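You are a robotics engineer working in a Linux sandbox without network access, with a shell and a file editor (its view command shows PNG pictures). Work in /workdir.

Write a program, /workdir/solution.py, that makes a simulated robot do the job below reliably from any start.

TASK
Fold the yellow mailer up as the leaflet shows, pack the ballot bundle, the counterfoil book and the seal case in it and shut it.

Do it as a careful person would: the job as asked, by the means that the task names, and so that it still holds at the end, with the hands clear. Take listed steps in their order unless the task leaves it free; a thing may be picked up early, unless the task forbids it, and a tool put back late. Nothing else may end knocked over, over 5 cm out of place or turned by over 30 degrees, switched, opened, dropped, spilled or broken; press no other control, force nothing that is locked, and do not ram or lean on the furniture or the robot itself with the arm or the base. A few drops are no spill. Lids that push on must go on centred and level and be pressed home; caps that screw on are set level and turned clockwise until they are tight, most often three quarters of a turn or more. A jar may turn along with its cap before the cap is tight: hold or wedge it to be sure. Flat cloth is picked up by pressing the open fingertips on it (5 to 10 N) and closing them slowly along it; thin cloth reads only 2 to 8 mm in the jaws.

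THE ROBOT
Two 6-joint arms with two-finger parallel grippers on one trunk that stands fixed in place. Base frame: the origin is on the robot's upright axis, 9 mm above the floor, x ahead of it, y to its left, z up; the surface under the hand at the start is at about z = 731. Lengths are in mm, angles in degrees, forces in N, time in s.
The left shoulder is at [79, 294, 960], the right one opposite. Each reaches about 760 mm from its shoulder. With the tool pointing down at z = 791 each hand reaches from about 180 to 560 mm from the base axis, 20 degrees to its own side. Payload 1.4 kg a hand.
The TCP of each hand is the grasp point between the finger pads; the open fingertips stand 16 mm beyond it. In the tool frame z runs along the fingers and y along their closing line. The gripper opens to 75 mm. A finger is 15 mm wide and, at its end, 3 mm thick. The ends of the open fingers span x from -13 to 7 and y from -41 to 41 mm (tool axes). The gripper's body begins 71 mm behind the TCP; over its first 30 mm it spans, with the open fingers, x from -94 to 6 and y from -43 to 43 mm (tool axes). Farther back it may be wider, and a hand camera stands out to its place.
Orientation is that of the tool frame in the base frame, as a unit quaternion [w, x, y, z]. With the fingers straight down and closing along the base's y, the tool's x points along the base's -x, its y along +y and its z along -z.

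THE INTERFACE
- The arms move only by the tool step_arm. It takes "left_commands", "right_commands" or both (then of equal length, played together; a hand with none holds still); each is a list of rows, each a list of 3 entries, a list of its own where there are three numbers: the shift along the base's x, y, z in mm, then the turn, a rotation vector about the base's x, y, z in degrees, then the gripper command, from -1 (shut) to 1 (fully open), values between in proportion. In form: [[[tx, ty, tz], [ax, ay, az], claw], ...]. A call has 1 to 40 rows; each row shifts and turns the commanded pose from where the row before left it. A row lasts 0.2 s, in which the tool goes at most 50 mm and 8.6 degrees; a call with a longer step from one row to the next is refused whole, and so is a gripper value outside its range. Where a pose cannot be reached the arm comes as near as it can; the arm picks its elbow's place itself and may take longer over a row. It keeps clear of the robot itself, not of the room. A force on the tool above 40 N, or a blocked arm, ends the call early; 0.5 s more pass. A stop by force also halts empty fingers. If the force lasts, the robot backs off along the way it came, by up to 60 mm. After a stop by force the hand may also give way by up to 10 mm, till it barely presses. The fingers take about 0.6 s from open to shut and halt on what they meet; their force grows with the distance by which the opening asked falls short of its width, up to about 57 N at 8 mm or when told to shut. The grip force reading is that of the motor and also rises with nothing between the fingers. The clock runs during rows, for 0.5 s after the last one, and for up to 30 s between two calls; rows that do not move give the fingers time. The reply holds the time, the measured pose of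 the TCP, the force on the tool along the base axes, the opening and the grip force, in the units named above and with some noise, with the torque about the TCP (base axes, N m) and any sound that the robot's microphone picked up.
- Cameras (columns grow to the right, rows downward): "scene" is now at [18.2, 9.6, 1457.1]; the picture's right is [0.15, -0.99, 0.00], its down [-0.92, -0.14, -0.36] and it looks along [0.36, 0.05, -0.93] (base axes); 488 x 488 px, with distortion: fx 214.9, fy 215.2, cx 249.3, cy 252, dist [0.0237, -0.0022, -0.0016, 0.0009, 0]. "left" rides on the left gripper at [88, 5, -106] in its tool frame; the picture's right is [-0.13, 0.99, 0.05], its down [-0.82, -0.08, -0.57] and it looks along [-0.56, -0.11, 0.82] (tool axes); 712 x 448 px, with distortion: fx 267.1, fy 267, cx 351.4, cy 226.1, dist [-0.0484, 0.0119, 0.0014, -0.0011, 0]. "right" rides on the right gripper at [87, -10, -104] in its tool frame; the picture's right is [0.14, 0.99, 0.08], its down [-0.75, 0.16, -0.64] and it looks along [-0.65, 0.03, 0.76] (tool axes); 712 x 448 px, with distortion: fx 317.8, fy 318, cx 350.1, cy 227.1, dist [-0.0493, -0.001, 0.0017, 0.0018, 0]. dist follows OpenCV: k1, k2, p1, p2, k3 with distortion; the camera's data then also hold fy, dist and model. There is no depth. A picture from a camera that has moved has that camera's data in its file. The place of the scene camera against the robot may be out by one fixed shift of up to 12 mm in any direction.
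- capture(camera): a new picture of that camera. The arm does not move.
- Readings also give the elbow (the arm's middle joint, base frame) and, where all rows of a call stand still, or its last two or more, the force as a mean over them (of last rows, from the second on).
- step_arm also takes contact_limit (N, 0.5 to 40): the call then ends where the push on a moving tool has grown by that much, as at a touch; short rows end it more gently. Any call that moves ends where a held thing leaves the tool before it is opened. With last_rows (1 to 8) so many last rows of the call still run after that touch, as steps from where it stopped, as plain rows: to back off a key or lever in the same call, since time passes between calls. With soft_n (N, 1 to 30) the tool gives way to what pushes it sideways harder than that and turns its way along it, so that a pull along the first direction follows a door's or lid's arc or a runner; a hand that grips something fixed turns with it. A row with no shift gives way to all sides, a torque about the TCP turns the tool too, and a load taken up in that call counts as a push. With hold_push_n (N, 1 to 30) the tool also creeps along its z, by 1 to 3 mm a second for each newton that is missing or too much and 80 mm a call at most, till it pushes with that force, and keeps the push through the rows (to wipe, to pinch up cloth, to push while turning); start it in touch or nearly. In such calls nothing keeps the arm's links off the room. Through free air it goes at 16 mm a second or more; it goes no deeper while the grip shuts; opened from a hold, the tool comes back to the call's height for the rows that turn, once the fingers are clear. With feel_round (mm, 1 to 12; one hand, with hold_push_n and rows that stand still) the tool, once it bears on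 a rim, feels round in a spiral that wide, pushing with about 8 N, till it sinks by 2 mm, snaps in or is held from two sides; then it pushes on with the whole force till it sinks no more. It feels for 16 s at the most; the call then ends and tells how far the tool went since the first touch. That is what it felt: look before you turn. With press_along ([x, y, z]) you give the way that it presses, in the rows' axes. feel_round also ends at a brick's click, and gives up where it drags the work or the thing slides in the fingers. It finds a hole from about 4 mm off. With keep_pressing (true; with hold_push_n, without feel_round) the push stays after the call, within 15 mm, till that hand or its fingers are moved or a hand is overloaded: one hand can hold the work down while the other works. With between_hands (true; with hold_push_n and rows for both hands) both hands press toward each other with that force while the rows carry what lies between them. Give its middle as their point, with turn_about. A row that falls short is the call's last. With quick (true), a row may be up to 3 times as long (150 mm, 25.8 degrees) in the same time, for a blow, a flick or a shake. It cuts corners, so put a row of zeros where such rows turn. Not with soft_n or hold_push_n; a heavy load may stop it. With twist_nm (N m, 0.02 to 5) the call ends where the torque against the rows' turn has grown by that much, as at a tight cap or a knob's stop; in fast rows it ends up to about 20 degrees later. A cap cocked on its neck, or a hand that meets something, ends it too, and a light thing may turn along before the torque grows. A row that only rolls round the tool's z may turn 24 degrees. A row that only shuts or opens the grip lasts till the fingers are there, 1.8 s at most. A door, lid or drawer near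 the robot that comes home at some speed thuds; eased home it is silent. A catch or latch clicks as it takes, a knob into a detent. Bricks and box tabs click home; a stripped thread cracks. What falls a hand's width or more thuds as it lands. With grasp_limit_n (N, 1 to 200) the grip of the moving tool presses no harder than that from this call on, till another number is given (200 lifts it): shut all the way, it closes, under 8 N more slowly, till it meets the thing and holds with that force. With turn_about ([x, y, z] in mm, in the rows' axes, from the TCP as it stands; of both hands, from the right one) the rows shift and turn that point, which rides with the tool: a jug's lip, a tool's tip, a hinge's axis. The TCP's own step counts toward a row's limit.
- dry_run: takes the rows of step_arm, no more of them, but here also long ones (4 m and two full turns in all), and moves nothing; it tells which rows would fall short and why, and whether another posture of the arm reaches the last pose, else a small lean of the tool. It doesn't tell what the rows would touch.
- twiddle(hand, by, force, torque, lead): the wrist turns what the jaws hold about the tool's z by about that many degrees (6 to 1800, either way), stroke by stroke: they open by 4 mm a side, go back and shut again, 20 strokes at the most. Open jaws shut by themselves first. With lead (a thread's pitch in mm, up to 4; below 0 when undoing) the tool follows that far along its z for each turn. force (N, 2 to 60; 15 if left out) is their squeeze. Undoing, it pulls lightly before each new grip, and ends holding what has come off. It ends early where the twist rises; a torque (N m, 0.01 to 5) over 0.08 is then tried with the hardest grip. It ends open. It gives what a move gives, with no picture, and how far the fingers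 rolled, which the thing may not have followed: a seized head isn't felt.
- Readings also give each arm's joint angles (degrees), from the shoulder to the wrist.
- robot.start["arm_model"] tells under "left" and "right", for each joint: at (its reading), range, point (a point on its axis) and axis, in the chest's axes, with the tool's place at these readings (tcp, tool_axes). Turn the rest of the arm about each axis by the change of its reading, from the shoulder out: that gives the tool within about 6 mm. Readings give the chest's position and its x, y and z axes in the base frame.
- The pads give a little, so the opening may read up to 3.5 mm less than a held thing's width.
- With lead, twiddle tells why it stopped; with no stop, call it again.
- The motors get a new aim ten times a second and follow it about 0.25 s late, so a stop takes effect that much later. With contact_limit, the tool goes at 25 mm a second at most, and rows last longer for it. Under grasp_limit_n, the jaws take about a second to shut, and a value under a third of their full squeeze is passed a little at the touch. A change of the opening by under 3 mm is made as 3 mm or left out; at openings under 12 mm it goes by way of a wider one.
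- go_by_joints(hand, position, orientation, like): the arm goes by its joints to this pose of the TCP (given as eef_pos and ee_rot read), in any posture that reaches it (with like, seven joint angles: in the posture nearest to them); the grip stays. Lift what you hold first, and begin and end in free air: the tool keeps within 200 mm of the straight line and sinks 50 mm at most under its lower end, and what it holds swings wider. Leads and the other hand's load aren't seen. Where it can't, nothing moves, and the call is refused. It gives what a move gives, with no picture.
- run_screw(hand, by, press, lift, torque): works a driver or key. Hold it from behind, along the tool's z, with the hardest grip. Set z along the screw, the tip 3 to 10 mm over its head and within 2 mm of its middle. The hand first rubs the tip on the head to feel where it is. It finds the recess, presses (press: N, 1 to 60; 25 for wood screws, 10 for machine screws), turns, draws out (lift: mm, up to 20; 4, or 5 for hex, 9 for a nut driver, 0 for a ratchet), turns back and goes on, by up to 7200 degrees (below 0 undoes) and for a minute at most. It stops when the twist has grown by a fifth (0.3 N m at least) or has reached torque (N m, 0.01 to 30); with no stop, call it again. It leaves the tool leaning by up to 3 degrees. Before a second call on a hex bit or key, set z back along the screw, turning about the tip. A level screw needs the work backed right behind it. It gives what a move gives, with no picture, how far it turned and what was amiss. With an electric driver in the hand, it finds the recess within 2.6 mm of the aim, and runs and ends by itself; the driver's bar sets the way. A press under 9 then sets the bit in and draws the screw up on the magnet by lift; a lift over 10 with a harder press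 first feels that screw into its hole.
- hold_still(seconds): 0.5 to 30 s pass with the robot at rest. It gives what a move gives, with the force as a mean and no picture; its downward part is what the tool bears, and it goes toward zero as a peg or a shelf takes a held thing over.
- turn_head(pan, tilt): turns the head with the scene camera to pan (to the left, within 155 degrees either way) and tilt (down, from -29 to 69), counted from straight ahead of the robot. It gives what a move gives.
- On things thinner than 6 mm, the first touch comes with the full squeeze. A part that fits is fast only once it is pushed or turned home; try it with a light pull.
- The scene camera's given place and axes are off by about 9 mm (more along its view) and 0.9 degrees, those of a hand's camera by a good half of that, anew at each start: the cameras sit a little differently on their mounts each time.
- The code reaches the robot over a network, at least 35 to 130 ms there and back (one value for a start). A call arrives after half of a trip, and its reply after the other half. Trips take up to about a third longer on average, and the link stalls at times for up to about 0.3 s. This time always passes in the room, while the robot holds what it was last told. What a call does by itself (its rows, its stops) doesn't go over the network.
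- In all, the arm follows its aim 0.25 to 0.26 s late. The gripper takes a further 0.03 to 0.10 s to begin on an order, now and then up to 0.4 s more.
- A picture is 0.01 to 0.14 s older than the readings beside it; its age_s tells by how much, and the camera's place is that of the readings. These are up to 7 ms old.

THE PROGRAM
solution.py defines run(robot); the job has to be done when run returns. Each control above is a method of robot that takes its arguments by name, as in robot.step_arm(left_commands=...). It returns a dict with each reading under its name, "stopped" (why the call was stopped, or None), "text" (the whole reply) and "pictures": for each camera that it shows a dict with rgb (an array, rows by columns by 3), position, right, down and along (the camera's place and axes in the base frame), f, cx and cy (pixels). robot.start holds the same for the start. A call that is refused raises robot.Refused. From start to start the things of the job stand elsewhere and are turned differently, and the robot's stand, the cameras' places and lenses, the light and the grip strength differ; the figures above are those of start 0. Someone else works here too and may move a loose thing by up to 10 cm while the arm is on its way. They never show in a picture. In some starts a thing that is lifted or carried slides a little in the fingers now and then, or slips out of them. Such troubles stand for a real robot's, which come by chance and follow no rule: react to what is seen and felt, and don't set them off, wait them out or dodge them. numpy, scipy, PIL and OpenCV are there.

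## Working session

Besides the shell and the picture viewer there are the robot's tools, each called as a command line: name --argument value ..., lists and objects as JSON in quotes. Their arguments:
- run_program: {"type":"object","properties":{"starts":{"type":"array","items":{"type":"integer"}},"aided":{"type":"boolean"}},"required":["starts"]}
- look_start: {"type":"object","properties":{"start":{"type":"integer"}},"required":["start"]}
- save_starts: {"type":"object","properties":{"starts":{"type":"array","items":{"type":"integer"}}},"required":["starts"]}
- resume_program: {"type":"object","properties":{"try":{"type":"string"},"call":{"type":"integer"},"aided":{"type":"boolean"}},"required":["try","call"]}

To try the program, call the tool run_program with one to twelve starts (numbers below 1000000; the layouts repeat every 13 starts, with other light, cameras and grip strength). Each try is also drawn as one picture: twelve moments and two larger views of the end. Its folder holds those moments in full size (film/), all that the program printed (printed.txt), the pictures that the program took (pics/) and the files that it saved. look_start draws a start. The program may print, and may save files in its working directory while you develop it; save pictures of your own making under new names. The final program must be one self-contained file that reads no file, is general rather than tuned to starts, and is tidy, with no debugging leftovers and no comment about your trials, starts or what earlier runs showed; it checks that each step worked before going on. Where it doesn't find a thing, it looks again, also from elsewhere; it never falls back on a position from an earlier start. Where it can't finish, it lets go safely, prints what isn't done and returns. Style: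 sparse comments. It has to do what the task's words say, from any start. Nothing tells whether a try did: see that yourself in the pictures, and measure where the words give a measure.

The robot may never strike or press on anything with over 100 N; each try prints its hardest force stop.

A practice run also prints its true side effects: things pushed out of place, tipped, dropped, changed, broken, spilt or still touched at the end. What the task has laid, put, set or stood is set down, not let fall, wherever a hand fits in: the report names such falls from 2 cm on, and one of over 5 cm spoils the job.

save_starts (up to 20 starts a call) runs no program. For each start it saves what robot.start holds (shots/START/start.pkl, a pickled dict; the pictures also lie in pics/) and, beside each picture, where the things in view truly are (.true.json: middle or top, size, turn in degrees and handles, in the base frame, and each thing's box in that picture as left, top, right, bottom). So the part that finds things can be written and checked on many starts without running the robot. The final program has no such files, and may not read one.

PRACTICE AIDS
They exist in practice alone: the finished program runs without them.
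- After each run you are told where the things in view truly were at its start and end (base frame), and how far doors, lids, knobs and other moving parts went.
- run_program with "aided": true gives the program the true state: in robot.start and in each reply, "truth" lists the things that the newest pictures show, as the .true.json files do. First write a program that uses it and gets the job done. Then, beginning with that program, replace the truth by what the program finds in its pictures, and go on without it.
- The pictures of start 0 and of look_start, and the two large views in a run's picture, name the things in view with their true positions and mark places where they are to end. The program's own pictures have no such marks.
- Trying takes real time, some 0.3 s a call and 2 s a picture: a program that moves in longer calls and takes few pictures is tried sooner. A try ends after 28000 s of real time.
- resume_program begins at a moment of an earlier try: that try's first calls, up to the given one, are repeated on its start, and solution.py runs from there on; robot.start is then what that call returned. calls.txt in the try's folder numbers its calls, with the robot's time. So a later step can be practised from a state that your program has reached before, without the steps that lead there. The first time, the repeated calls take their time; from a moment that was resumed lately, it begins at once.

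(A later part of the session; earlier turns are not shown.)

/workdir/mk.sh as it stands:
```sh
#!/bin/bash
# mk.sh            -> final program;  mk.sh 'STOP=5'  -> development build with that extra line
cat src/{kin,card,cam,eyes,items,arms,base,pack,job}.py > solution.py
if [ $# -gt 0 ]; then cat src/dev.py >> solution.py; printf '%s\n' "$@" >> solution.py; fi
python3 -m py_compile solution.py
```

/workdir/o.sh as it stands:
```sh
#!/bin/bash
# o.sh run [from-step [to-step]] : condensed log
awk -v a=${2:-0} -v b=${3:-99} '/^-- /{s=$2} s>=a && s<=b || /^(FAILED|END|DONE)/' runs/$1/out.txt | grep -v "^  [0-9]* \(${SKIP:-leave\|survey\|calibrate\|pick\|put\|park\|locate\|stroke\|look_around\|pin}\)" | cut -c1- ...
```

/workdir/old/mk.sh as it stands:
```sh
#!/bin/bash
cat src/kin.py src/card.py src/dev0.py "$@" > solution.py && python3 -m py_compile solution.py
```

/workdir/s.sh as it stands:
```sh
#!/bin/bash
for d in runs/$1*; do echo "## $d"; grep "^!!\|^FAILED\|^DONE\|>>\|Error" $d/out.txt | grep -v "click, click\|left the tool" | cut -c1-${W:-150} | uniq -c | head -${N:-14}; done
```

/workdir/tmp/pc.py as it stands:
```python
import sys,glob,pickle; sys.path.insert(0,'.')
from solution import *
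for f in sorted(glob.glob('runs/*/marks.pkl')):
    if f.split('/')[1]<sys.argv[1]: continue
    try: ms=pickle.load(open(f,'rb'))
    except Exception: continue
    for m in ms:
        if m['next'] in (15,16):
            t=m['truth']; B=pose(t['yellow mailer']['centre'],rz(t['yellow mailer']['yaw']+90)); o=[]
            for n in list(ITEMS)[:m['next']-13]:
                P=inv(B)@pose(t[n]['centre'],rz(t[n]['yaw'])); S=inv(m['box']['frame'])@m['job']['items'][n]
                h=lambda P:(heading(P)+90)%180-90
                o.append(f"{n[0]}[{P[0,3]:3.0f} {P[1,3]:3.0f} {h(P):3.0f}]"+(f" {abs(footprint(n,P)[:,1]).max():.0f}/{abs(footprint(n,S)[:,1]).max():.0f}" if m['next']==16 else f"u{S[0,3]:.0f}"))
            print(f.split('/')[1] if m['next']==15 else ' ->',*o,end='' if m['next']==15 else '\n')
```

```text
truly, at the end (base frame, mm): yellow mailer middle [405.0, -1.0, 750.0], turned -86.0 degrees; yellow mailer left wall top middle [398.0, 104.0, 823.0], turned to 89.1 degrees (shut 90.0, open 0.0); yellow mailer right wall top middle [412.0, -106.0, 823.0], turned to 89.6 degrees (shut 90.0, open 0.0); yellow mailer right front ear middle [376.0, -108.0, 786.0], turned to 89.6 degrees (shut 90.0, open 0.0); yellow mailer left front ear middle [362.0, 102.0, 786.0], turned to 89.6 degrees (shut 90.0, open 0.0); yellow mailer left outer wall middle [398.0, 108.0, 787.0], turned to 89.6 degrees (shut 90.0, open 0.0); yellow mailer left inner wall middle [398.0, 100.0, 788.0], turned to 90.4 degrees (shut 90.0, open 0.0); yellow mailer right outer wall middle [413.0, -109.0, 787.0], turned to 89.6 degrees (shut 90.0, open 0.0); yellow mailer left lid wing middle [399.0, 94.0, 794.0], turned to 93.2 degrees (shut 90.0, open 0.0); yellow mailer right inner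 wall middle [412.0, -102.0, 787.0], turned to 89.8 degrees (shut 90.0, open 0.0); yellow mailer right lid wing middle [412.0, -96.0, 794.0], turned to 93.3 degrees (shut 90.0, open 0.0); yellow mailer front wall middle [339.0, -5.0, 787.0], turned to 89.3 degrees (shut 90.0, open 0.0); yellow mailer tuck flap middle [342.0, -5.0, 786.0], turned to 88.7 degrees (shut 90.0, open 0.0); yellow mailer lid middle [406.0, -1.0, 821.0], turned to 91.0 degrees (shut 90.0, open 0.0); yellow mailer back wall middle [471.0, 4.0, 787.0], turned to 91.0 degrees (shut 90.0, open 0.0); leaflet middle [717.0, -430.0, 882.0], turned -89.0 degrees
truly, parts that move: yellow mailer right back ear turns from 90 (shut) to 0 (open) degrees: 0 at the start, -29 to 165.7 on the way, 89.6 at the end; yellow mailer right lid wing turns from 90 (shut) to 0 (open) degrees: 0 at the start, 0 to 169.9 on the way, 93.3 at the end; yellow mailer right wall top turns from 90 (shut) to 0 (open) degrees: 0 at the start, -0.3 to 93.9 on the way, 89.6 at the end; yellow mailer right outer wall turns from 90 (shut) to 0 (open) degrees: -0 at the start, -0 to 90.3 on the way, 89.6 at the end; yellow mailer right front ear turns from 90 (shut) to 0 (open) degrees: -0 at the start, -73.7 to 172 on the way, 89.6 at the end; yellow mailer right inner wall turns from 90 (shut) to 0 (open) degrees: 0 at the start, 0 to 110.6 on the way, 89.8 at the end; yellow mailer front wall turns from 90 (shut) to 0 (open) degrees: 0 at the start, 0 to 160.1 on the way, 89.3 at the end; yellow mailer back wall turns from 90 (shut) to 0 (open) degrees: -0 at the start, -1.1 to 149.3 on the way, 91 at the end

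start 506: the program ran to its end; ended at 1017 s after 528 calls; force stops 0; side effects: none; picture: runs/116_start506/film.png
truly, at the start (base frame, mm): yellow mailer middle [477.0, 59.0, 745.0], turned -179.0 degrees; ballot bundle middle [525.0, -356.0, 751.0], turned -140.0 degrees; yellow mailer inside top [477.0, 55.0, 746.0], turned -179.0 degrees; counterfoil book middle [527.0, 286.0, 751.0], turned 53.0 degrees; seal case middle [451.0, 454.0, 751.0], turned -140.0 degrees; yellow mailer right back ear middle [343.0, -44.0, 745.0], turned to 0.0 degrees (shut 90.0, open 0.0); yellow mailer right inner wall middle [253.0, 57.0, 745.0], turned to 0.0 degrees (shut 90.0, open 0.0); yellow mailer right wall top middle [292.0, 57.0, 745.0], turned to 0.0 degrees (shut 90.0, open 0.0); yellow mailer right outer wall middle [332.0, 58.0, 745.0], turned to -0.0 degrees (shut 90.0, open 0.0); yellow mailer right lid wing middle [355.0, -147.0, 745.0], turned to 0.0 degrees (shut 90.0, open 0.0); yellow mailer right front ear middle [341.0, 160.0, 745.0], turned to -0.0 degrees (shut 90.0, open 0.0); yellow mailer back wall middle [478.0, -44.0, 745.0], turned to -0.0 degrees (shut 90.0, open 0.0); yellow mailer front wall middle [476.0, 162.0, 745.0], turned to 0.0 degrees (shut 90.0, open 0.0); yellow mailer lid middle [479.0, -145.0, 745.0], turned to 0.0 degrees (shut 90.0, open 0.0); yellow mailer tuck flap middle [481.0, -243.0, 745.0], turned to -0.0 degrees (shut 90.0, open 0.0); yellow mailer left front ear middle [611.0, 163.0, 745.0], turned to -0.0 degrees (shut 90.0, open 0.0)
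truly, at the end (base frame, mm): yellow mailer middle [416.0, 2.0, 745.0], turned -87.0 degrees; yellow mailer left wall top middle [412.0, 107.0, 818.0], turned to 90.4 degrees (shut 90.0, open 0.0); yellow mailer right wall top middle [421.0, -103.0, 818.0], turned to 89.7 degrees (shut 90.0, open 0.0); yellow mailer right front ear middle [384.0, -105.0, 780.0], turned to 89.6 degrees (shut 90.0, open 0.0); yellow mailer left front ear middle [375.0, 105.0, 780.0], turned to 89.6 degrees (shut 90.0, open 0.0); yellow mailer left outer wall middle [412.0, 110.0, 781.0], turned to 89.6 degrees (shut 90.0, open 0.0); yellow mailer right outer wall middle [421.0, -106.0, 781.0], turned to 89.6 degrees (shut 90.0, open 0.0); yellow mailer left inner wall middle [412.0, 103.0, 782.0], turned to 89.1 degrees (shut 90.0, open 0.0); yellow mailer left lid wing middle [413.0, 97.0, 788.0], turned to 93.3 degrees (shut 90.0, open 0.0); yellow mailer right inner wall middle [421.0, -99.0, 782.0], turned to 89.7 degrees (shut 90.0, open 0.0); yellow mailer right lid wing middle [421.0, -93.0, 788.0], turned to 94.7 degrees (shut 90.0, open 0.0); yellow mailer front wall middle [350.0, -1.0, 781.0], turned to 89.3 degrees (shut 90.0, open 0.0); yellow mailer lid middle [417.0, 2.0, 815.0], turned to 91.2 degrees (shut 90.0, open 0.0); yellow mailer tuck flap middle [353.0, -1.0, 780.0], turned to 88.4 degrees (shut 90.0, open 0.0)
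truly, parts that move: yellow mailer right back ear turns from 90 (shut) to 0 (open) degrees: 0 at the start, -29.7 to 165.1 on the way, 89.6 at the end; yellow mailer right inner wall turns from 90 (shut) to 0 (open) degrees: 0 at the start, 0 to 109.5 on the way, 89.7 at the end; yellow mailer right wall top turns from 90 (shut) to 0 (open) degrees: 0 at the start, -0.3 to 95.1 on the way, 89.7 at the end; yellow mailer right outer wall turns from 90 (shut) to 0 (open) degrees: -0 at the start, -0 to 90.3 on the way, 89.6 at the end; yellow mailer right lid wing turns from 90 (shut) to 0 (open) degrees: 0 at the start, 0 to 170 on the way, 94.7 at the end; yellow mailer right front ear turns from 90 (shut) to 0 (open) degrees: -0 at the start, -73.1 to 172 on the way, 89.6 at the end; yellow mailer back wall turns from 90 (shut) to 0 (open) degrees: -0 at the start, -0.9 to 149.5 on the way, 90.8 at the end; yellow mailer front wall turns from 90 (shut) to 0 (open) degrees: 0 at the start, -0.1 to 160 on the way, 89.3 at the end

start 507: the program ran to its end; ended at 928 s after 468 calls; force stops 0; side effects: none; picture: runs/116_start507/film.png
truly, at the start (base frame, mm): yellow mailer middle [376.0, -18.0, 736.0], turned -98.0 degrees; ballot bundle middle [529.0, 333.0, 743.0], turned 98.0 degrees; yellow mailer inside top [380.0, -18.0, 738.0], turned -98.0 degrees; counterfoil book middle [549.0, -268.0, 743.0], turned 46.0 degrees; seal case middle [283.0, 393.0, 743.0], turned 85.0 degrees; yellow mailer left front ear middle [294.0, 130.0, 736.0], turned to -0.0 degrees (shut 90.0, open 0.0); yellow mailer left outer wall middle [396.0, 126.0, 736.0], turned to 0.0 degrees (shut 90.0, open 0.0); yellow mailer left wall top middle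 [401.0, 166.0, 736.0], turned to 0.0 degrees (shut 90.0, open 0.0); yellow mailer left inner wall middle [406.0, 205.0, 736.0], turned to 0.0 degrees (shut 90.0, open 0.0); yellow mailer right inner wall middle [347.0, -240.0, 736.0], turned to 0.0 degrees (shut 90.0, open 0.0); yellow mailer front wall middle [275.0, -4.0, 736.0], turned to 0.0 degrees (shut 90.0, open 0.0); yellow mailer right wall top middle [352.0, -201.0, 736.0], turned to 0.0 degrees (shut 90.0, open 0.0); yellow mailer left back ear middle [495.0, 103.0, 736.0], turned to 0.0 degrees (shut 90.0, open 0.0); yellow mailer right outer wall middle [357.0, -161.0, 736.0], turned to -0.0 degrees (shut 90.0, open 0.0); yellow mailer back wall middle [479.0, -31.0, 736.0], turned to 0.0 degrees (shut 90.0, open 0.0); yellow mailer right back ear middle [459.0, -165.0, 736.0], turned to -0.0 degrees (shut 90.0, open 0.0)
truly, at the end (base frame, mm): yellow mailer middle [421.0, 1.0, 736.0], turned -87.0 degrees; yellow mailer left wall top middle [415.0, 106.0, 809.0], turned to 90.4 degrees (shut 90.0, open 0.0); yellow mailer right wall top middle [426.0, -104.0, 809.0], turned to 89.5 degrees (shut 90.0, open 0.0); yellow mailer right front ear middle [390.0, -106.0, 772.0], turned to 89.6 degrees (shut 90.0, open 0.0); yellow mailer left front ear middle [378.0, 104.0, 772.0], turned to 89.6 degrees (shut 90.0, open 0.0); yellow mailer left outer wall middle [415.0, 109.0, 773.0], turned to 89.6 degrees (shut 90.0, open 0.0); yellow mailer right outer wall middle [426.0, -107.0, 773.0], turned to 89.6 degrees (shut 90.0, open 0.0); yellow mailer left inner wall middle [415.0, 102.0, 773.0], turned to 89.1 degrees (shut 90.0, open 0.0); yellow mailer left lid wing middle [416.0, 96.0, 779.0], turned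 to 93.5 degrees (shut 90.0, open 0.0); yellow mailer right inner wall middle [426.0, -100.0, 773.0], turned to 90.0 degrees (shut 90.0, open 0.0); yellow mailer right lid wing middle [426.0, -95.0, 779.0], turned to 92.4 degrees (shut 90.0, open 0.0); yellow mailer lid middle [421.0, 1.0, 807.0], turned to 91.0 degrees (shut 90.0, open 0.0); yellow mailer front wall middle [354.0, -2.0, 773.0], turned to 89.3 degrees (shut 90.0, open 0.0); yellow mailer tuck flap middle [357.0, -2.0, 772.0], turned to 88.7 degrees (shut 90.0, open 0.0); yellow mailer back wall middle [486.0, 4.0, 773.0], turned to 91.0 degrees (shut 90.0, open 0.0); leaflet middle [750.0, -361.0, 867.0], turned -90.0 degrees
truly, parts that move: yellow mailer left front ear turns from 90 (shut) to 0 (open) degrees: -0 at the start, -72.8 to 171.9 on the way, 89.6 at the end; yellow mailer left outer wall turns from 90 (shut) to 0 (open) degrees: 0 at the start, 0 to 90.4 on the way, 89.6 at the end; yellow mailer left wall top turns from 90 (shut) to 0 (open) degrees: 0 at the start, -0.1 to 92.8 on the way, 90.4 at the end; yellow mailer left inner wall turns from 90 (shut) to 0 (open) degrees: 0 at the start, 0 to 110.5 on the way, 89.1 at the end; yellow mailer right inner wall turns from 90 (shut) to 0 (open) degrees: 0 at the start, 0 to 109.4 on the way, 90 at the end; yellow mailer front wall turns from 90 (shut) to 0 (open) degrees: 0 at the start, 0 to 159.9 on the way, 89.3 at the end; yellow mailer right wall top turns from 90 (shut) to 0 (open) degrees: 0 at the start, -0.3 to 96.9 on the way, 89.5 at the end; yellow mailer left back ear turns from 90 (shut) to 0 (open) degrees: 0 at the start, -30.2 to 157.9 on the way, 89.6 at the end

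start 508: the program ran to its end; ended at 973 s after 498 calls; force stops 0; side effects: none; picture: runs/116_start508/film.png
truly, at the start (base frame, mm): yellow mailer middle [393.0, -127.0, 743.0], turned -87.0 degrees; ballot bundle middle [598.0, 215.0, 750.0], turned 31.0 degrees; yellow mailer inside top [397.0, -127.0, 745.0], turned -87.0 degrees; counterfoil book middle [619.0, 84.0, 750.0], turned -165.0 degrees; seal case middle [498.0, -422.0, 750.0], turned -43.0 degrees; yellow mailer left inner wall middle [383.0, 97.0, 743.0], turned to 0.0 degrees (shut 90.0, open 0.0); yellow mailer left wall top middle [384.0, 58.0, 743.0], turned to 0.0 degrees (shut 90.0, open 0.0); yellow mailer front wall middle [290.0, -132.0, 743.0], turned to 0.0 degrees (shut 90.0, open 0.0); yellow mailer left outer wall middle [386.0, 18.0, 743.0], turned to 0.0 degrees (shut 90.0, open 0.0); yellow mailer left front ear middle [285.0, 3.0, 743.0], turned to -0.0 degrees (shut 90.0, open 0.0); yellow mailer right front ear middle [298.0, -267.0, 743.0], turned to -0.0 degrees (shut 90.0, open 0.0); yellow mailer right outer wall middle [400.0, -272.0, 743.0], turned to -0.0 degrees (shut 90.0, open 0.0); yellow mailer right wall top middle [402.0, -312.0, 743.0], turned to 0.0 degrees (shut 90.0, open 0.0); yellow mailer back wall middle [496.0, -122.0, 743.0], turned to -0.0 degrees (shut 90.0, open 0.0); yellow mailer right back ear middle [501.0, -257.0, 743.0], turned to 0.0 degrees (shut 90.0, open 0.0); yellow mailer right inner wall middle [404.0, -351.0, 743.0], turned to 0.0 degrees (shut 90.0, open 0.0)
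truly, at the end (base frame, mm): yellow mailer middle [408.0, -1.0, 743.0], turned -86.0 degrees; yellow mailer left wall top middle [401.0, 104.0, 816.0], turned to 89.6 degrees (shut 90.0, open 0.0); yellow mailer right wall top middle [416.0, -106.0, 816.0], turned to 90.3 degrees (shut 90.0, open 0.0); yellow mailer right front ear middle [379.0, -109.0, 779.0], turned to 89.6 degrees (shut 90.0, open 0.0); yellow mailer left front ear middle [364.0, 101.0, 779.0], turned to 89.6 degrees (shut 90.0, open 0.0); yellow mailer left outer wall middle [401.0, 107.0, 780.0], turned to 89.6 degrees (shut 90.0, open 0.0); yellow mailer right outer wall middle [416.0, -109.0, 780.0], turned to 89.6 degrees (shut 90.0, open 0.0); yellow mailer left inner wall middle [401.0, 100.0, 780.0], turned to 89.9 degrees (shut 90.0, open 0.0); yellow mailer left lid wing middle [402.0, 94.0, 787.0], turned to 93.5 degrees (shut 90.0, open 0.0); yellow mailer right inner wall middle [416.0, -102.0, 780.0], turned to 89.1 degrees (shut 90.0, open 0.0); yellow mailer right lid wing middle [416.0, -96.0, 787.0], turned to 93.1 degrees (shut 90.0, open 0.0); yellow mailer front wall middle [342.0, -6.0, 780.0], turned to 89.3 degrees (shut 90.0, open 0.0); yellow mailer tuck flap middle [345.0, -6.0, 779.0], turned to 88.7 degrees (shut 90.0, open 0.0); yellow mailer lid middle [409.0, -1.0, 814.0], turned to 91.0 degrees (shut 90.0, open 0.0); yellow mailer back wall middle [474.0, 4.0, 780.0], turned to 91.0 degrees (shut 90.0, open 0.0)
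truly, parts that move: yellow mailer left inner wall turns from 90 (shut) to 0 (open) degrees: 0 at the start, 0 to 113.2 on the way, 89.9 at the end; yellow mailer left wall top turns from 90 (shut) to 0 (open) degrees: 0 at the start, -0.1 to 92.5 on the way, 89.6 at the end; yellow mailer front wall turns from 90 (shut) to 0 (open) degrees: 0 at the start, 0 to 160.2 on the way, 89.3 at the end; yellow mailer left outer wall turns from 90 (shut) to 0 (open) degrees: 0 at the start, 0 to 90.4 on the way, 89.6 at the end; yellow mailer left front ear turns from 90 (shut) to 0 (open) degrees: -0 at the start, -73.8 to 171.9 on the way, 89.6 at the end; yellow mailer right front ear turns from 90 (shut) to 0 (open) degrees: -0 at the start, -73.8 to 172 on the way, 89.6 at the end; yellow mailer right outer wall turns from 90 (shut) to 0 (open) degrees: -0 at the start, -0 to 90.3 on the way, 89.6 at the end; yellow mailer right wall top turns from 90 (shut) to 0 (open) degrees: 0 at the start, -0.3 to 98.1 on the way, 90.3 at the end

start 509: the program ran to its end; ended at 925 s after 464 calls; force stops 0; side effects: none; picture: runs/116_start509/film.png
truly, at the start (base frame, mm): yellow mailer middle [405.0, 147.0, 742.0], turned -83.0 degrees; ballot bundle middle [606.0, 421.0, 748.0], turned 79.0 degrees; yellow mailer inside top [409.0, 148.0, 743.0], turned -83.0 degrees; counterfoil book middle [472.0, -287.0, 748.0], turned -18.0 degrees; seal case middle [417.0, 557.0, 748.0], turned -45.0 degrees; yellow mailer left front ear middle [288.0, 270.0, 742.0], turned to -0.0 degrees (shut 90.0, open 0.0); yellow mailer right front ear middle [319.0, 2.0, 742.0], turned to -0.0 degrees (shut 90.0, open 0.0); yellow mailer left wall top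 middle [384.0, 331.0, 742.0], turned to 0.0 degrees (shut 90.0, open 0.0); yellow mailer left outer wall middle [388.0, 291.0, 742.0], turned to 0.0 degrees (shut 90.0, open 0.0); yellow mailer left inner wall middle [379.0, 370.0, 742.0], turned to 0.0 degrees (shut 90.0, open 0.0); yellow mailer front wall middle [303.0, 136.0, 742.0], turned to 0.0 degrees (shut 90.0, open 0.0); yellow mailer right outer wall middle [422.0, 3.0, 742.0], turned to -0.0 degrees (shut 90.0, open 0.0); yellow mailer right wall top middle [426.0, -36.0, 742.0], turned to 0.0 degrees (shut 90.0, open 0.0); yellow mailer left back ear middle [490.0, 293.0, 742.0], turned to 0.0 degrees (shut 90.0, open 0.0); yellow mailer right inner wall middle [431.0, -75.0, 742.0], turned to 0.0 degrees (shut 90.0, open 0.0); yellow mailer back wall middle [507.0, 159.0, 742.0], turned to -0.0 degrees (shut 90.0, open 0.0)
truly, at the end (base frame, mm): yellow mailer middle [416.0, 0.0, 742.0], turned -87.0 degrees; yellow mailer left wall top middle [410.0, 105.0, 815.0], turned to 90.6 degrees (shut 90.0, open 0.0); yellow mailer right wall top middle [422.0, -105.0, 815.0], turned to 89.3 degrees (shut 90.0, open 0.0); yellow mailer left front ear middle [373.0, 103.0, 778.0], turned to 89.6 degrees (shut 90.0, open 0.0); yellow mailer left outer wall middle [410.0, 109.0, 779.0], turned to 89.6 degrees (shut 90.0, open 0.0); yellow mailer left inner wall middle [410.0, 102.0, 779.0], turned to 88.8 degrees (shut 90.0, open 0.0); yellow mailer right outer wall middle [422.0, -108.0, 779.0], turned to 89.6 degrees (shut 90.0, open 0.0); yellow mailer left lid wing middle [411.0, 95.0, 785.0], turned to 95.6 degrees (shut 90.0, open 0.0); yellow mailer right inner wall middle [421.0, -101.0, 779.0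], turned to 90.1 degrees (shut 90.0, open 0.0); yellow mailer right lid wing middle [422.0, -95.0, 785.0], turned to 93.0 degrees (shut 90.0, open 0.0); yellow mailer lid middle [416.0, 0.0, 813.0], turned to 91.2 degrees (shut 90.0, open 0.0); yellow mailer front wall middle [349.0, -3.0, 778.0], turned to 89.4 degrees (shut 90.0, open 0.0); yellow mailer tuck flap middle [352.0, -3.0, 777.0], turned to 88.5 degrees (shut 90.0, open 0.0); yellow mailer back wall middle [482.0, 4.0, 779.0], turned to 90.9 degrees (shut 90.0, open 0.0)
truly, parts that move: yellow mailer left front ear turns from 90 (shut) to 0 (open) degrees: -0 at the start, -74.1 to 171.8 on the way, 89.6 at the end; yellow mailer right front ear turns from 90 (shut) to 0 (open) degrees: -0 at the start, -74.1 to 172 on the way, 89.6 at the end; yellow mailer left wall top turns from 90 (shut) to 0 (open) degrees: 0 at the start, -0.1 to 92.3 on the way, 90.6 at the end; yellow mailer left outer wall turns from 90 (shut) to 0 (open) degrees: 0 at the start, 0 to 90.4 on the way, 89.6 at the end; yellow mailer left inner wall turns from 90 (shut) to 0 (open) degrees: 0 at the start, 0 to 109.4 on the way, 88.8 at the end; yellow mailer front wall turns from 90 (shut) to 0 (open) degrees: 0 at the start, 0 to 160.3 on the way, 89.4 at the end; yellow mailer right outer wall turns from 90 (shut) to 0 (open) degrees: -0 at the start, -0 to 90.3 on the way, 89.6 at the end; yellow mailer right wall top turns from 90 (shut) to 0 (open) degrees: 0 at the start, -0.3 to 93.3 on the way, 89.3 at the end

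start 510: the program ran to its end; ended at 942 s after 476 calls; force stops 0; side effects: none; picture: runs/116_start510/film.png
truly, at the start (base frame, mm): yellow mailer middle [409.0, -86.0, 740.0], turned -80.0 degrees; ballot bundle middle [350.0, 406.0, 746.0], turned 54.0 degrees; yellow mailer inside top [413.0, -85.0, 741.0], turned -80.0 degrees; counterfoil book middle [287.0, -505.0, 746.0], turned 94.0 degrees; seal case middle [588.0, 281.0, 746.0], turned 7.0 degrees; yellow mailer left front ear middle [286.0, 30.0, 740.0], turned to -0.0 degrees (shut 90.0, open 0.0); yellow mailer front wall middle [308.0, -103.0, 740.0], turned to 0.0 degrees (shut 90.0, open 0.0); yellow mailer right front ear middle [332.0, -236.0, 740.0], turned to -0.0 degrees (shut 90.0, open 0.0); yellow mailer left wall top middle [377.0, 96.0, 740.0], turned to 0.0 degrees (shut 90.0, open 0.0); yellow mailer left inner wall middle [371.0, 135.0, 740.0], turned to 0.0 degrees (shut 90.0, open 0.0); yellow mailer left outer wall middle [384.0, 57.0, 740.0], turned to 0.0 degrees (shut 90.0, open 0.0); yellow mailer right outer wall middle [433.0, -229.0, 740.0], turned to -0.0 degrees (shut 90.0, open 0.0); yellow mailer right wall top middle [440.0, -268.0, 740.0], turned to 0.0 degrees (shut 90.0, open 0.0); yellow mailer right inner wall middle [447.0, -307.0, 740.0], turned to 0.0 degrees (shut 90.0, open 0.0); yellow mailer left back ear middle [486.0, 65.0, 740.0], turned to 0.0 degrees (shut 90.0, open 0.0); yellow mailer back wall middle [511.0, -68.0, 740.0], turned to -0.0 degrees (shut 90.0, open 0.0)
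truly, at the end (base frame, mm): yellow mailer middle [404.0, 3.0, 740.0], turned -85.0 degrees; yellow mailer left wall top middle [394.0, 108.0, 813.0], turned to 89.4 degrees (shut 90.0, open 0.0); yellow mailer right wall top middle [414.0, -101.0, 813.0], turned to 90.3 degrees (shut 90.0, open 0.0); yellow mailer right front ear middle [377.0, -105.0, 775.0], turned to 89.6 degrees (shut 90.0, open 0.0); yellow mailer left front ear middle [358.0, 105.0, 775.0], turned to 89.6 degrees (shut 90.0, open 0.0); yellow mailer left outer wall middle [394.0, 111.0, 777.0], turned to 89.6 degrees (shut 90.0, open 0.0); yellow mailer right outer wall middle [414.0, -105.0, 777.0], turned to 89.6 degrees (shut 90.0, open 0.0); yellow mailer left inner wall middle [395.0, 104.0, 777.0], turned to 90.0 degrees (shut 90.0, open 0.0); yellow mailer right inner wall middle [413.0, -98.0, 777.0], turned to 89.1 degrees (shut 90.0, open 0.0); yellow mailer left lid wing middle [396.0, 98.0, 783.0], turned to 93.6 degrees (shut 90.0, open 0.0); yellow mailer right lid wing middle [413.0, -92.0, 783.0], turned to 92.4 degrees (shut 90.0, open 0.0); yellow mailer front wall middle [337.0, -3.0, 776.0], turned to 89.3 degrees (shut 90.0, open 0.0); yellow mailer lid middle [404.0, 3.0, 811.0], turned to 91.0 degrees (shut 90.0, open 0.0); yellow mailer tuck flap middle [340.0, -2.0, 775.0], turned to 88.7 degrees (shut 90.0, open 0.0); leaflet middle [760.0, -412.0, 871.0], turned -97.0 degrees
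truly, parts that move: yellow mailer left front ear turns from 90 (shut) to 0 (open) degrees: -0 at the start, -73.6 to 171.9 on the way, 89.6 at the end; yellow mailer front wall turns from 90 (shut) to 0 (open) degrees: 0 at the start, 0 to 160.1 on the way, 89.3 at the end; yellow mailer right front ear turns from 90 (shut) to 0 (open) degrees: -0 at the start, -73.6 to 172 on the way, 89.6 at the end; yellow mailer left wall top turns from 90 (shut) to 0 (open) degrees: 0 at the start, -0.1 to 92.4 on the way, 89.4 at the end; yellow mailer left inner wall turns from 90 (shut) to 0 (open) degrees: 0 at the start, 0 to 110.6 on the way, 90 at the end; yellow mailer left outer wall turns from 90 (shut) to 0 (open) degrees: 0 at the start, 0 to 90.4 on the way, 89.6 at the end; yellow mailer right outer wall turns from 90 (shut) to 0 (open) degrees: -0 at the start, -0 to 90.3 on the way, 89.6 at the end; yellow mailer right wall top turns from 90 (shut) to 0 (open) degrees: 0 at the start, -0.3 to 96.9 on the way, 90.3 at the end

start 511: the program ran to its end; ended at 970 s after 489 calls; force stops 0; side effects: none; picture: runs/116_start511/film.png
truly, at the start (base frame, mm): yellow mailer middle [328.0, 6.0, 751.0], turned -83.0 degrees; ballot bundle middle [310.0, 371.0, 758.0], turned 10.0 degrees; yellow mailer inside top [332.0, 6.0, 753.0], turned -83.0 degrees; counterfoil book middle [461.0, -371.0, 758.0], turned 94.0 degrees; seal case middle [419.0, 287.0, 758.0], turned 99.0 degrees; yellow mailer left inner wall middle [302.0, 228.0, 751.0], turned to 0.0 degrees (shut 90.0, open 0.0); yellow mailer left wall top middle [306.0, 189.0, 751.0], turned to 0.0 degrees (shut 90.0, open 0.0); yellow mailer left back ear middle [413.0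, 152.0, 751.0], turned to 0.0 degrees (shut 90.0, open 0.0); yellow mailer left outer wall middle [311.0, 150.0, 751.0], turned to 0.0 degrees (shut 90.0, open 0.0); yellow mailer right front ear middle [243.0, -140.0, 751.0], turned to -0.0 degrees (shut 90.0, open 0.0); yellow mailer front wall middle [226.0, -6.0, 751.0], turned to 0.0 degrees (shut 90.0, open 0.0); yellow mailer right outer wall middle [345.0, -138.0, 751.0], turned to -0.0 degrees (shut 90.0, open 0.0); yellow mailer right wall top middle [350.0, -178.0, 751.0], turned to 0.0 degrees (shut 90.0, open 0.0); yellow mailer left lid wing middle [517.0, 154.0, 751.0], turned to 0.0 degrees (shut 90.0, open 0.0); yellow mailer left front ear middle [211.0, 128.0, 751.0], turned to -0.0 degrees (shut 90.0, open 0.0); yellow mailer right inner wall middle [355.0, -217.0, 751.0], turned to 0.0 degrees (shut 90.0, open 0.0)
truly, at the end (base frame, mm): yellow mailer middle [407.0, -1.0, 751.0], turned -86.0 degrees; yellow mailer left wall top middle [399.0, 104.0, 824.0], turned to 90.0 degrees (shut 90.0, open 0.0); yellow mailer right wall top middle [415.0, -105.0, 824.0], turned to 90.6 degrees (shut 90.0, open 0.0); yellow mailer right front ear middle [378.0, -108.0, 787.0], turned to 89.6 degrees (shut 90.0, open 0.0); yellow mailer left front ear middle [362.0, 101.0, 787.0], turned to 89.6 degrees (shut 90.0, open 0.0); yellow mailer left outer wall middle [399.0, 108.0, 788.0], turned to 89.6 degrees (shut 90.0, open 0.0); yellow mailer right outer wall middle [415.0, -109.0, 788.0], turned to 89.6 degrees (shut 90.0, open 0.0); yellow mailer left inner wall middle [399.0, 101.0, 788.0], turned to 89.5 degrees (shut 90.0, open 0.0); yellow mailer left lid wing middle [400.0, 95.0, 794.0], turned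 to 93.3 degrees (shut 90.0, open 0.0); yellow mailer right inner wall middle [414.0, -102.0, 788.0], turned to 88.8 degrees (shut 90.0, open 0.0); yellow mailer right lid wing middle [414.0, -96.0, 794.0], turned to 92.7 degrees (shut 90.0, open 0.0); yellow mailer front wall middle [340.0, -6.0, 787.0], turned to 89.3 degrees (shut 90.0, open 0.0); yellow mailer tuck flap middle [343.0, -5.0, 786.0], turned to 88.7 degrees (shut 90.0, open 0.0); yellow mailer lid middle [407.0, -1.0, 822.0], turned to 91.0 degrees (shut 90.0, open 0.0); leaflet middle [762.0, -292.0, 882.0], turned -83.0 degrees
truly, parts that move: yellow mailer left inner wall turns from 90 (shut) to 0 (open) degrees: 0 at the start, 0 to 109.8 on the way, 89.5 at the end; yellow mailer left wall top turns from 90 (shut) to 0 (open) degrees: 0 at the start, -0.1 to 92 on the way, 90 at the end; yellow mailer left back ear turns from 90 (shut) to 0 (open) degrees: 0 at the start, -32.9 to 154.7 on the way, 89.6 at the end; yellow mailer left outer wall turns from 90 (shut) to 0 (open) degrees: 0 at the start, 0 to 90.4 on the way, 89.6 at the end; yellow mailer right front ear turns from 90 (shut) to 0 (open) degrees: -0 at the start, -74.1 to 172 on the way, 89.6 at the end; yellow mailer front wall turns from 90 (shut) to 0 (open) degrees: 0 at the start, 0 to 160.3 on the way, 89.3 at the end; yellow mailer right outer wall turns from 90 (shut) to 0 (open) degrees: -0 at the start, -0 to 90.3 on the way, 89.6 at the end; yellow mailer right wall top turns from 90 (shut) to 0 (open) degrees: 0 at the start, -0.3 to 94.7 on the way, 90.6 at the end
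```

```bash
cd /workdir && ./s.sh 116; ./mk.sh; python tmp/pc.py 116
```

```text
## runs/116_start500
      1 DONE
## runs/116_start501
      1 DONE
## runs/116_start502
      1 DONE
## runs/116_start503
      1 DONE
## runs/116_start504
      1   >> 165 ["left hand out of reach, approached as far as the arm can: row 2 (row 2: the arm would meet the robot's body; short by 6.0 mm and 0.0 degree
      1 !! slide the mailer: a pose is out of reach
      1   >> 168 ["left hand out of reach, approached as far as the arm can: row 1 (row 1: the arm would meet the robot's body; short by 13.0 mm and 1.0 degre
      1 FAILED 6 raise the front wall could not fold the front
## runs/116_start505
      1 DONE
## runs/116_start506
      1 DONE
## runs/116_start507
      1 DONE
## runs/116_start508
      1 !! pack the counterfoil book: the counterfoil book is not in the hand
      1 DONE
## runs/116_start509
      1 DONE
## runs/116_start510
      1 DONE
## runs/116_start511
      1 !! pack the counterfoil book: the counterfoil book is not in the hand
      1 DONE
116_start500 b[  5  38  -2]u6 c[  3 -39  -1]u7 -> b[  6  54  -1] 82/66 c[  3 -61  -5] 88/63 s[  5  -5   0] 29/40
116_start501 b[ 13 -37  -1]u16 c[  5  39   0]u10 -> b[ 16 -54   4] 84/64 c[  5  62   2] 86/65 s[  5   4  -2] 29/39
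116_start502 b[  0 -38  -1]u4 c[  9  38   0]u5 -> b[  1 -56  -2] 85/66 c[ 11  60  -2] 84/61 s[  4   4   0] 28/38
116_start503 b[  6  37   0]u7 c[  4 -38   0]u9 -> b[  7  57   1] 85/65 c[  5 -60  -1] 84/62 s[  5  -4   0] 28/38
116_start505 b[  2  39   1]u5 c[  8 -37   1]u7 -> b[  1  57   3] 86/68 c[ 10 -57   2] 82/61 s[  7  -3  -2] 28/35
116_start506 b[  4 -37   1]u6 c[  6  40   1]u9 -> b[  5 -54   0] 81/65 c[  7  60   1] 84/64 s[  5   5  -1] 30/39
116_start507 b[  5  38   0]u7 c[  5 -36   1]u9 -> b[  5  57   1] 85/68 c[  7 -59   0] 82/59 s[  5  -3  -1] 28/36
116_start508 b[  5  39  -1]u9 c[ 11 -38  -2]u12 -> b[  7  54  -2] 82/67 c[ 15 -60   4] 86/62 s[  2  -5   0] 29/28
116_start509 b[  3  37   0]u7 c[  5 -37  -1]u10 -> b[  3  56   1] 84/66 c[  6 -60  -3] 85/61 s[  3  -4   0] 28/38
116_start510 b[  7  38   0]u7 c[  9 -37   1]u6 -> b[  8  57   0] 84/67 c[ 11 -58   2] 83/60 s[  7  -4  -2] 30/36
116_start511 b[  4  36  -1]u6 c[ 13 -37   0]u11 -> b[  6  55   1] 83/65 c[ 15 -62   2] 86/61 s[  6  -6  -2] 31/29
```

```bash
cd /workdir && ./o.sh 116_start504 4 6 | head -100; grep '==' runs/116_start504/out.txt | head -30
```

```text
-- 4 lift a wing
 * 208 see 0.99 [367 5 -3] box[0 -1 0]
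  209 lift_wing l[210 162 10]e[0 -1 -2]F[0 0 0]g20 box[0 -1 0] 
  210 lift_wing l[210 161 -5]e[-1 0 8]F[-2 1 3]g20 box[0 -1 0] 
  212 lift_wing l[210 151 3]e[-4 -6 1]F[-1 6 3]g20 box[0 -1 0] 
  213 lift_wing l[210 124 55]e[-8 -35 0]F[-2 1 -1]g20 box[0 -1 0] lw=10
 * 219 see 0.98 [367 4 -3] box[0 0 0] lw=10/nan
== 4 call 220 t=324
-- 5 crease the front wall
 * 224 see 0.98 [367 6 -3] box[0 -2 0]
  225 reach_under_lid l[216 180 13]e[0 -1 -4]F[1 0 0]g0 box[0 -2 0] 
  226 reach_under_lid l[216 106 3]e[8 14 0]F[3 3 -1]g0 box[3 -6 -3] lw=26
  227 crease_front l[30 106 266]e[0 0 -1]F[3 0 -1]g0 box[-38 -4 -3]t68 f=68 b=7 lid=3 lw=22
  228 crease_front l[216 190 55]e[1 -4 -1]F[-1 -1 0]g0 box[3 -7 -3]t9 f=9 b=-1 lw=13
 * 233 see 0.98 [372 0 -6] box[-1 -1 0] f=19/20
== 5 call 234 t=360
-- 6 raise the front wall
 * 244 see 0.98 [409 0 -1] box[-1 -1 -1]
 * 249 see 0.98 [410 1 -1] box[-2 -2 -1]
  250 raise_front l[-133 31 27]e[-1 2 -3]F[-1 2 0]g37 box[-2 -2 -1] 
  251 raise_front l[-118 32 18]e[-3 4 -3]F[0 1 1]g37 r[21 51 1]e[-2 6 -2]F[-2 1 17]g0 box[-2 -2 -1] 
  252 raise_front l[-15 33 56]e[-21 11 -16]F[-9 3 9]g36 r[21 51 1]e[-3 4 -3]F[0 2 16]g0 box[2 0 -3] f=113
  253 raise_front l[-82 33 61]e[-2 2 0]F[2 -2 0]g36 r[21 51 1]e[-2 4 -2]F[0 1 19]g0 box[2 0 -3] f=60
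 * 259 see 0.88 [413 1 -2] box[-1 -1 -1] f=59/59 lfe=-2/0 rfe=1/0
 * 264 see 0.87 [420 2 -2] box[-9 -2 -1]
  265 raise_front l[-106 31 58]e[-1 1 -1]F[0 1 1]g36 box[-9 -2 -1] 
  266 raise_front l[-93 33 54]e[-2 3 -2]F[-1 0 0]g36 r[14 51 1]e[-1 6 -2]F[-2 1 17]g0 box[-9 -2 -1] 
  268 raise_front l[-15 33 56]e[-2 16 -13]F[-2 1 1]g36 r[14 51 1]e[-4 5 -3]F[1 2 16]g0 box[-9 -2 -1] 
  269 raise_front l[-82 33 61]e[0 1 3]F[0 -1 -1]g36 r[14 51 1]e[-2 4 -2]F[-1 2 17]g0 box[-9 -2 -1] 
 * 275 see 0.95 [413 1 -3] box[-1 -1 -1] f=57/57 lfe=-2/0 rfe=0/0
 * 280 see 0.93 [415 3 -3] box[-3 -2 -1]
  281 raise_front l[-103 31 60]e[-3 2 -1]F[-1 1 0]g37 box[-3 -2 -1] 
  282 raise_front l[-90 33 56]e[-2 2 -1]F[0 0 2]g37 r[20 51 1]e[-2 5 -2]F[-2 1 18]g0 box[-3 -2 -1] 
  284 raise_front l[-15 33 56]e[12 0 10]F[-2 1 5]g37 r[20 51 1]e[-5 4 -2]F[2 0 15]g0 box[-3 -2 -1] f=136
  288 raise_front l[-2 31 31]e[15 2 10]F[2 0 11]g24 r[20 51 1]e[-4 4 -3]F[1 1 18]g0 box[-3 -2 -1] f=140 lfe=-10 rfe=-10
  289 raise_front l[-82 33 61]e[3 0 7]F[2 -1 -2]g36 r[20 51 1]e[-3 4 -2]F[0 1 17]g0 box[-3 -2 -1] f=58 lfe=-1 rfe=-1
 * 295 see 0.82 [412 2 -2] box[-1 0 -1] f=63/62 lfe=1/-1 rfe=-1/-1
 * 300 see 0.86 [423 3 -1] box[-12 -1 -2] f=55/62
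  301 raise_front l[-106 31 58]e[-2 2 -2]F[-1 1 0]g36 box[-12 -1 -2] 
  302 raise_front l[-93 33 54]e[-1 2 0]F[1 -1 1]g36 r[10 51 1]e[-2 5 -2]F[-2 1 18]g0 box[-12 -1 -2] 
  304 raise_front l[-15 33 56]e[-2 15 -12]F[-2 1 1]g36 r[10 51 1]e[-4 4 -2]F[1 0 17]g0 box[-12 -1 -2] f=76
  305 raise_front l[-82 33 61]e[3 0 5]F[2 -2 1]g36 r[10 51 1]e[-3 4 -2]F[1 1 16]g0 box[-12 -1 -2] f=61
 * 311 see 0.88 [414 2 -2] box[-2 0 -1] f=62/62 lfe=-3/-1 rfe=-1/-1
FAILED 6 raise the front wall could not fold the front
END f=62 lw=13 wall 616
== 0 call 17 t=28
== 1 call 50 t=79
== 2 call 186 t=276
== 3 call 203 t=296
== 4 call 220 t=324
== 5 call 234 t=360
```

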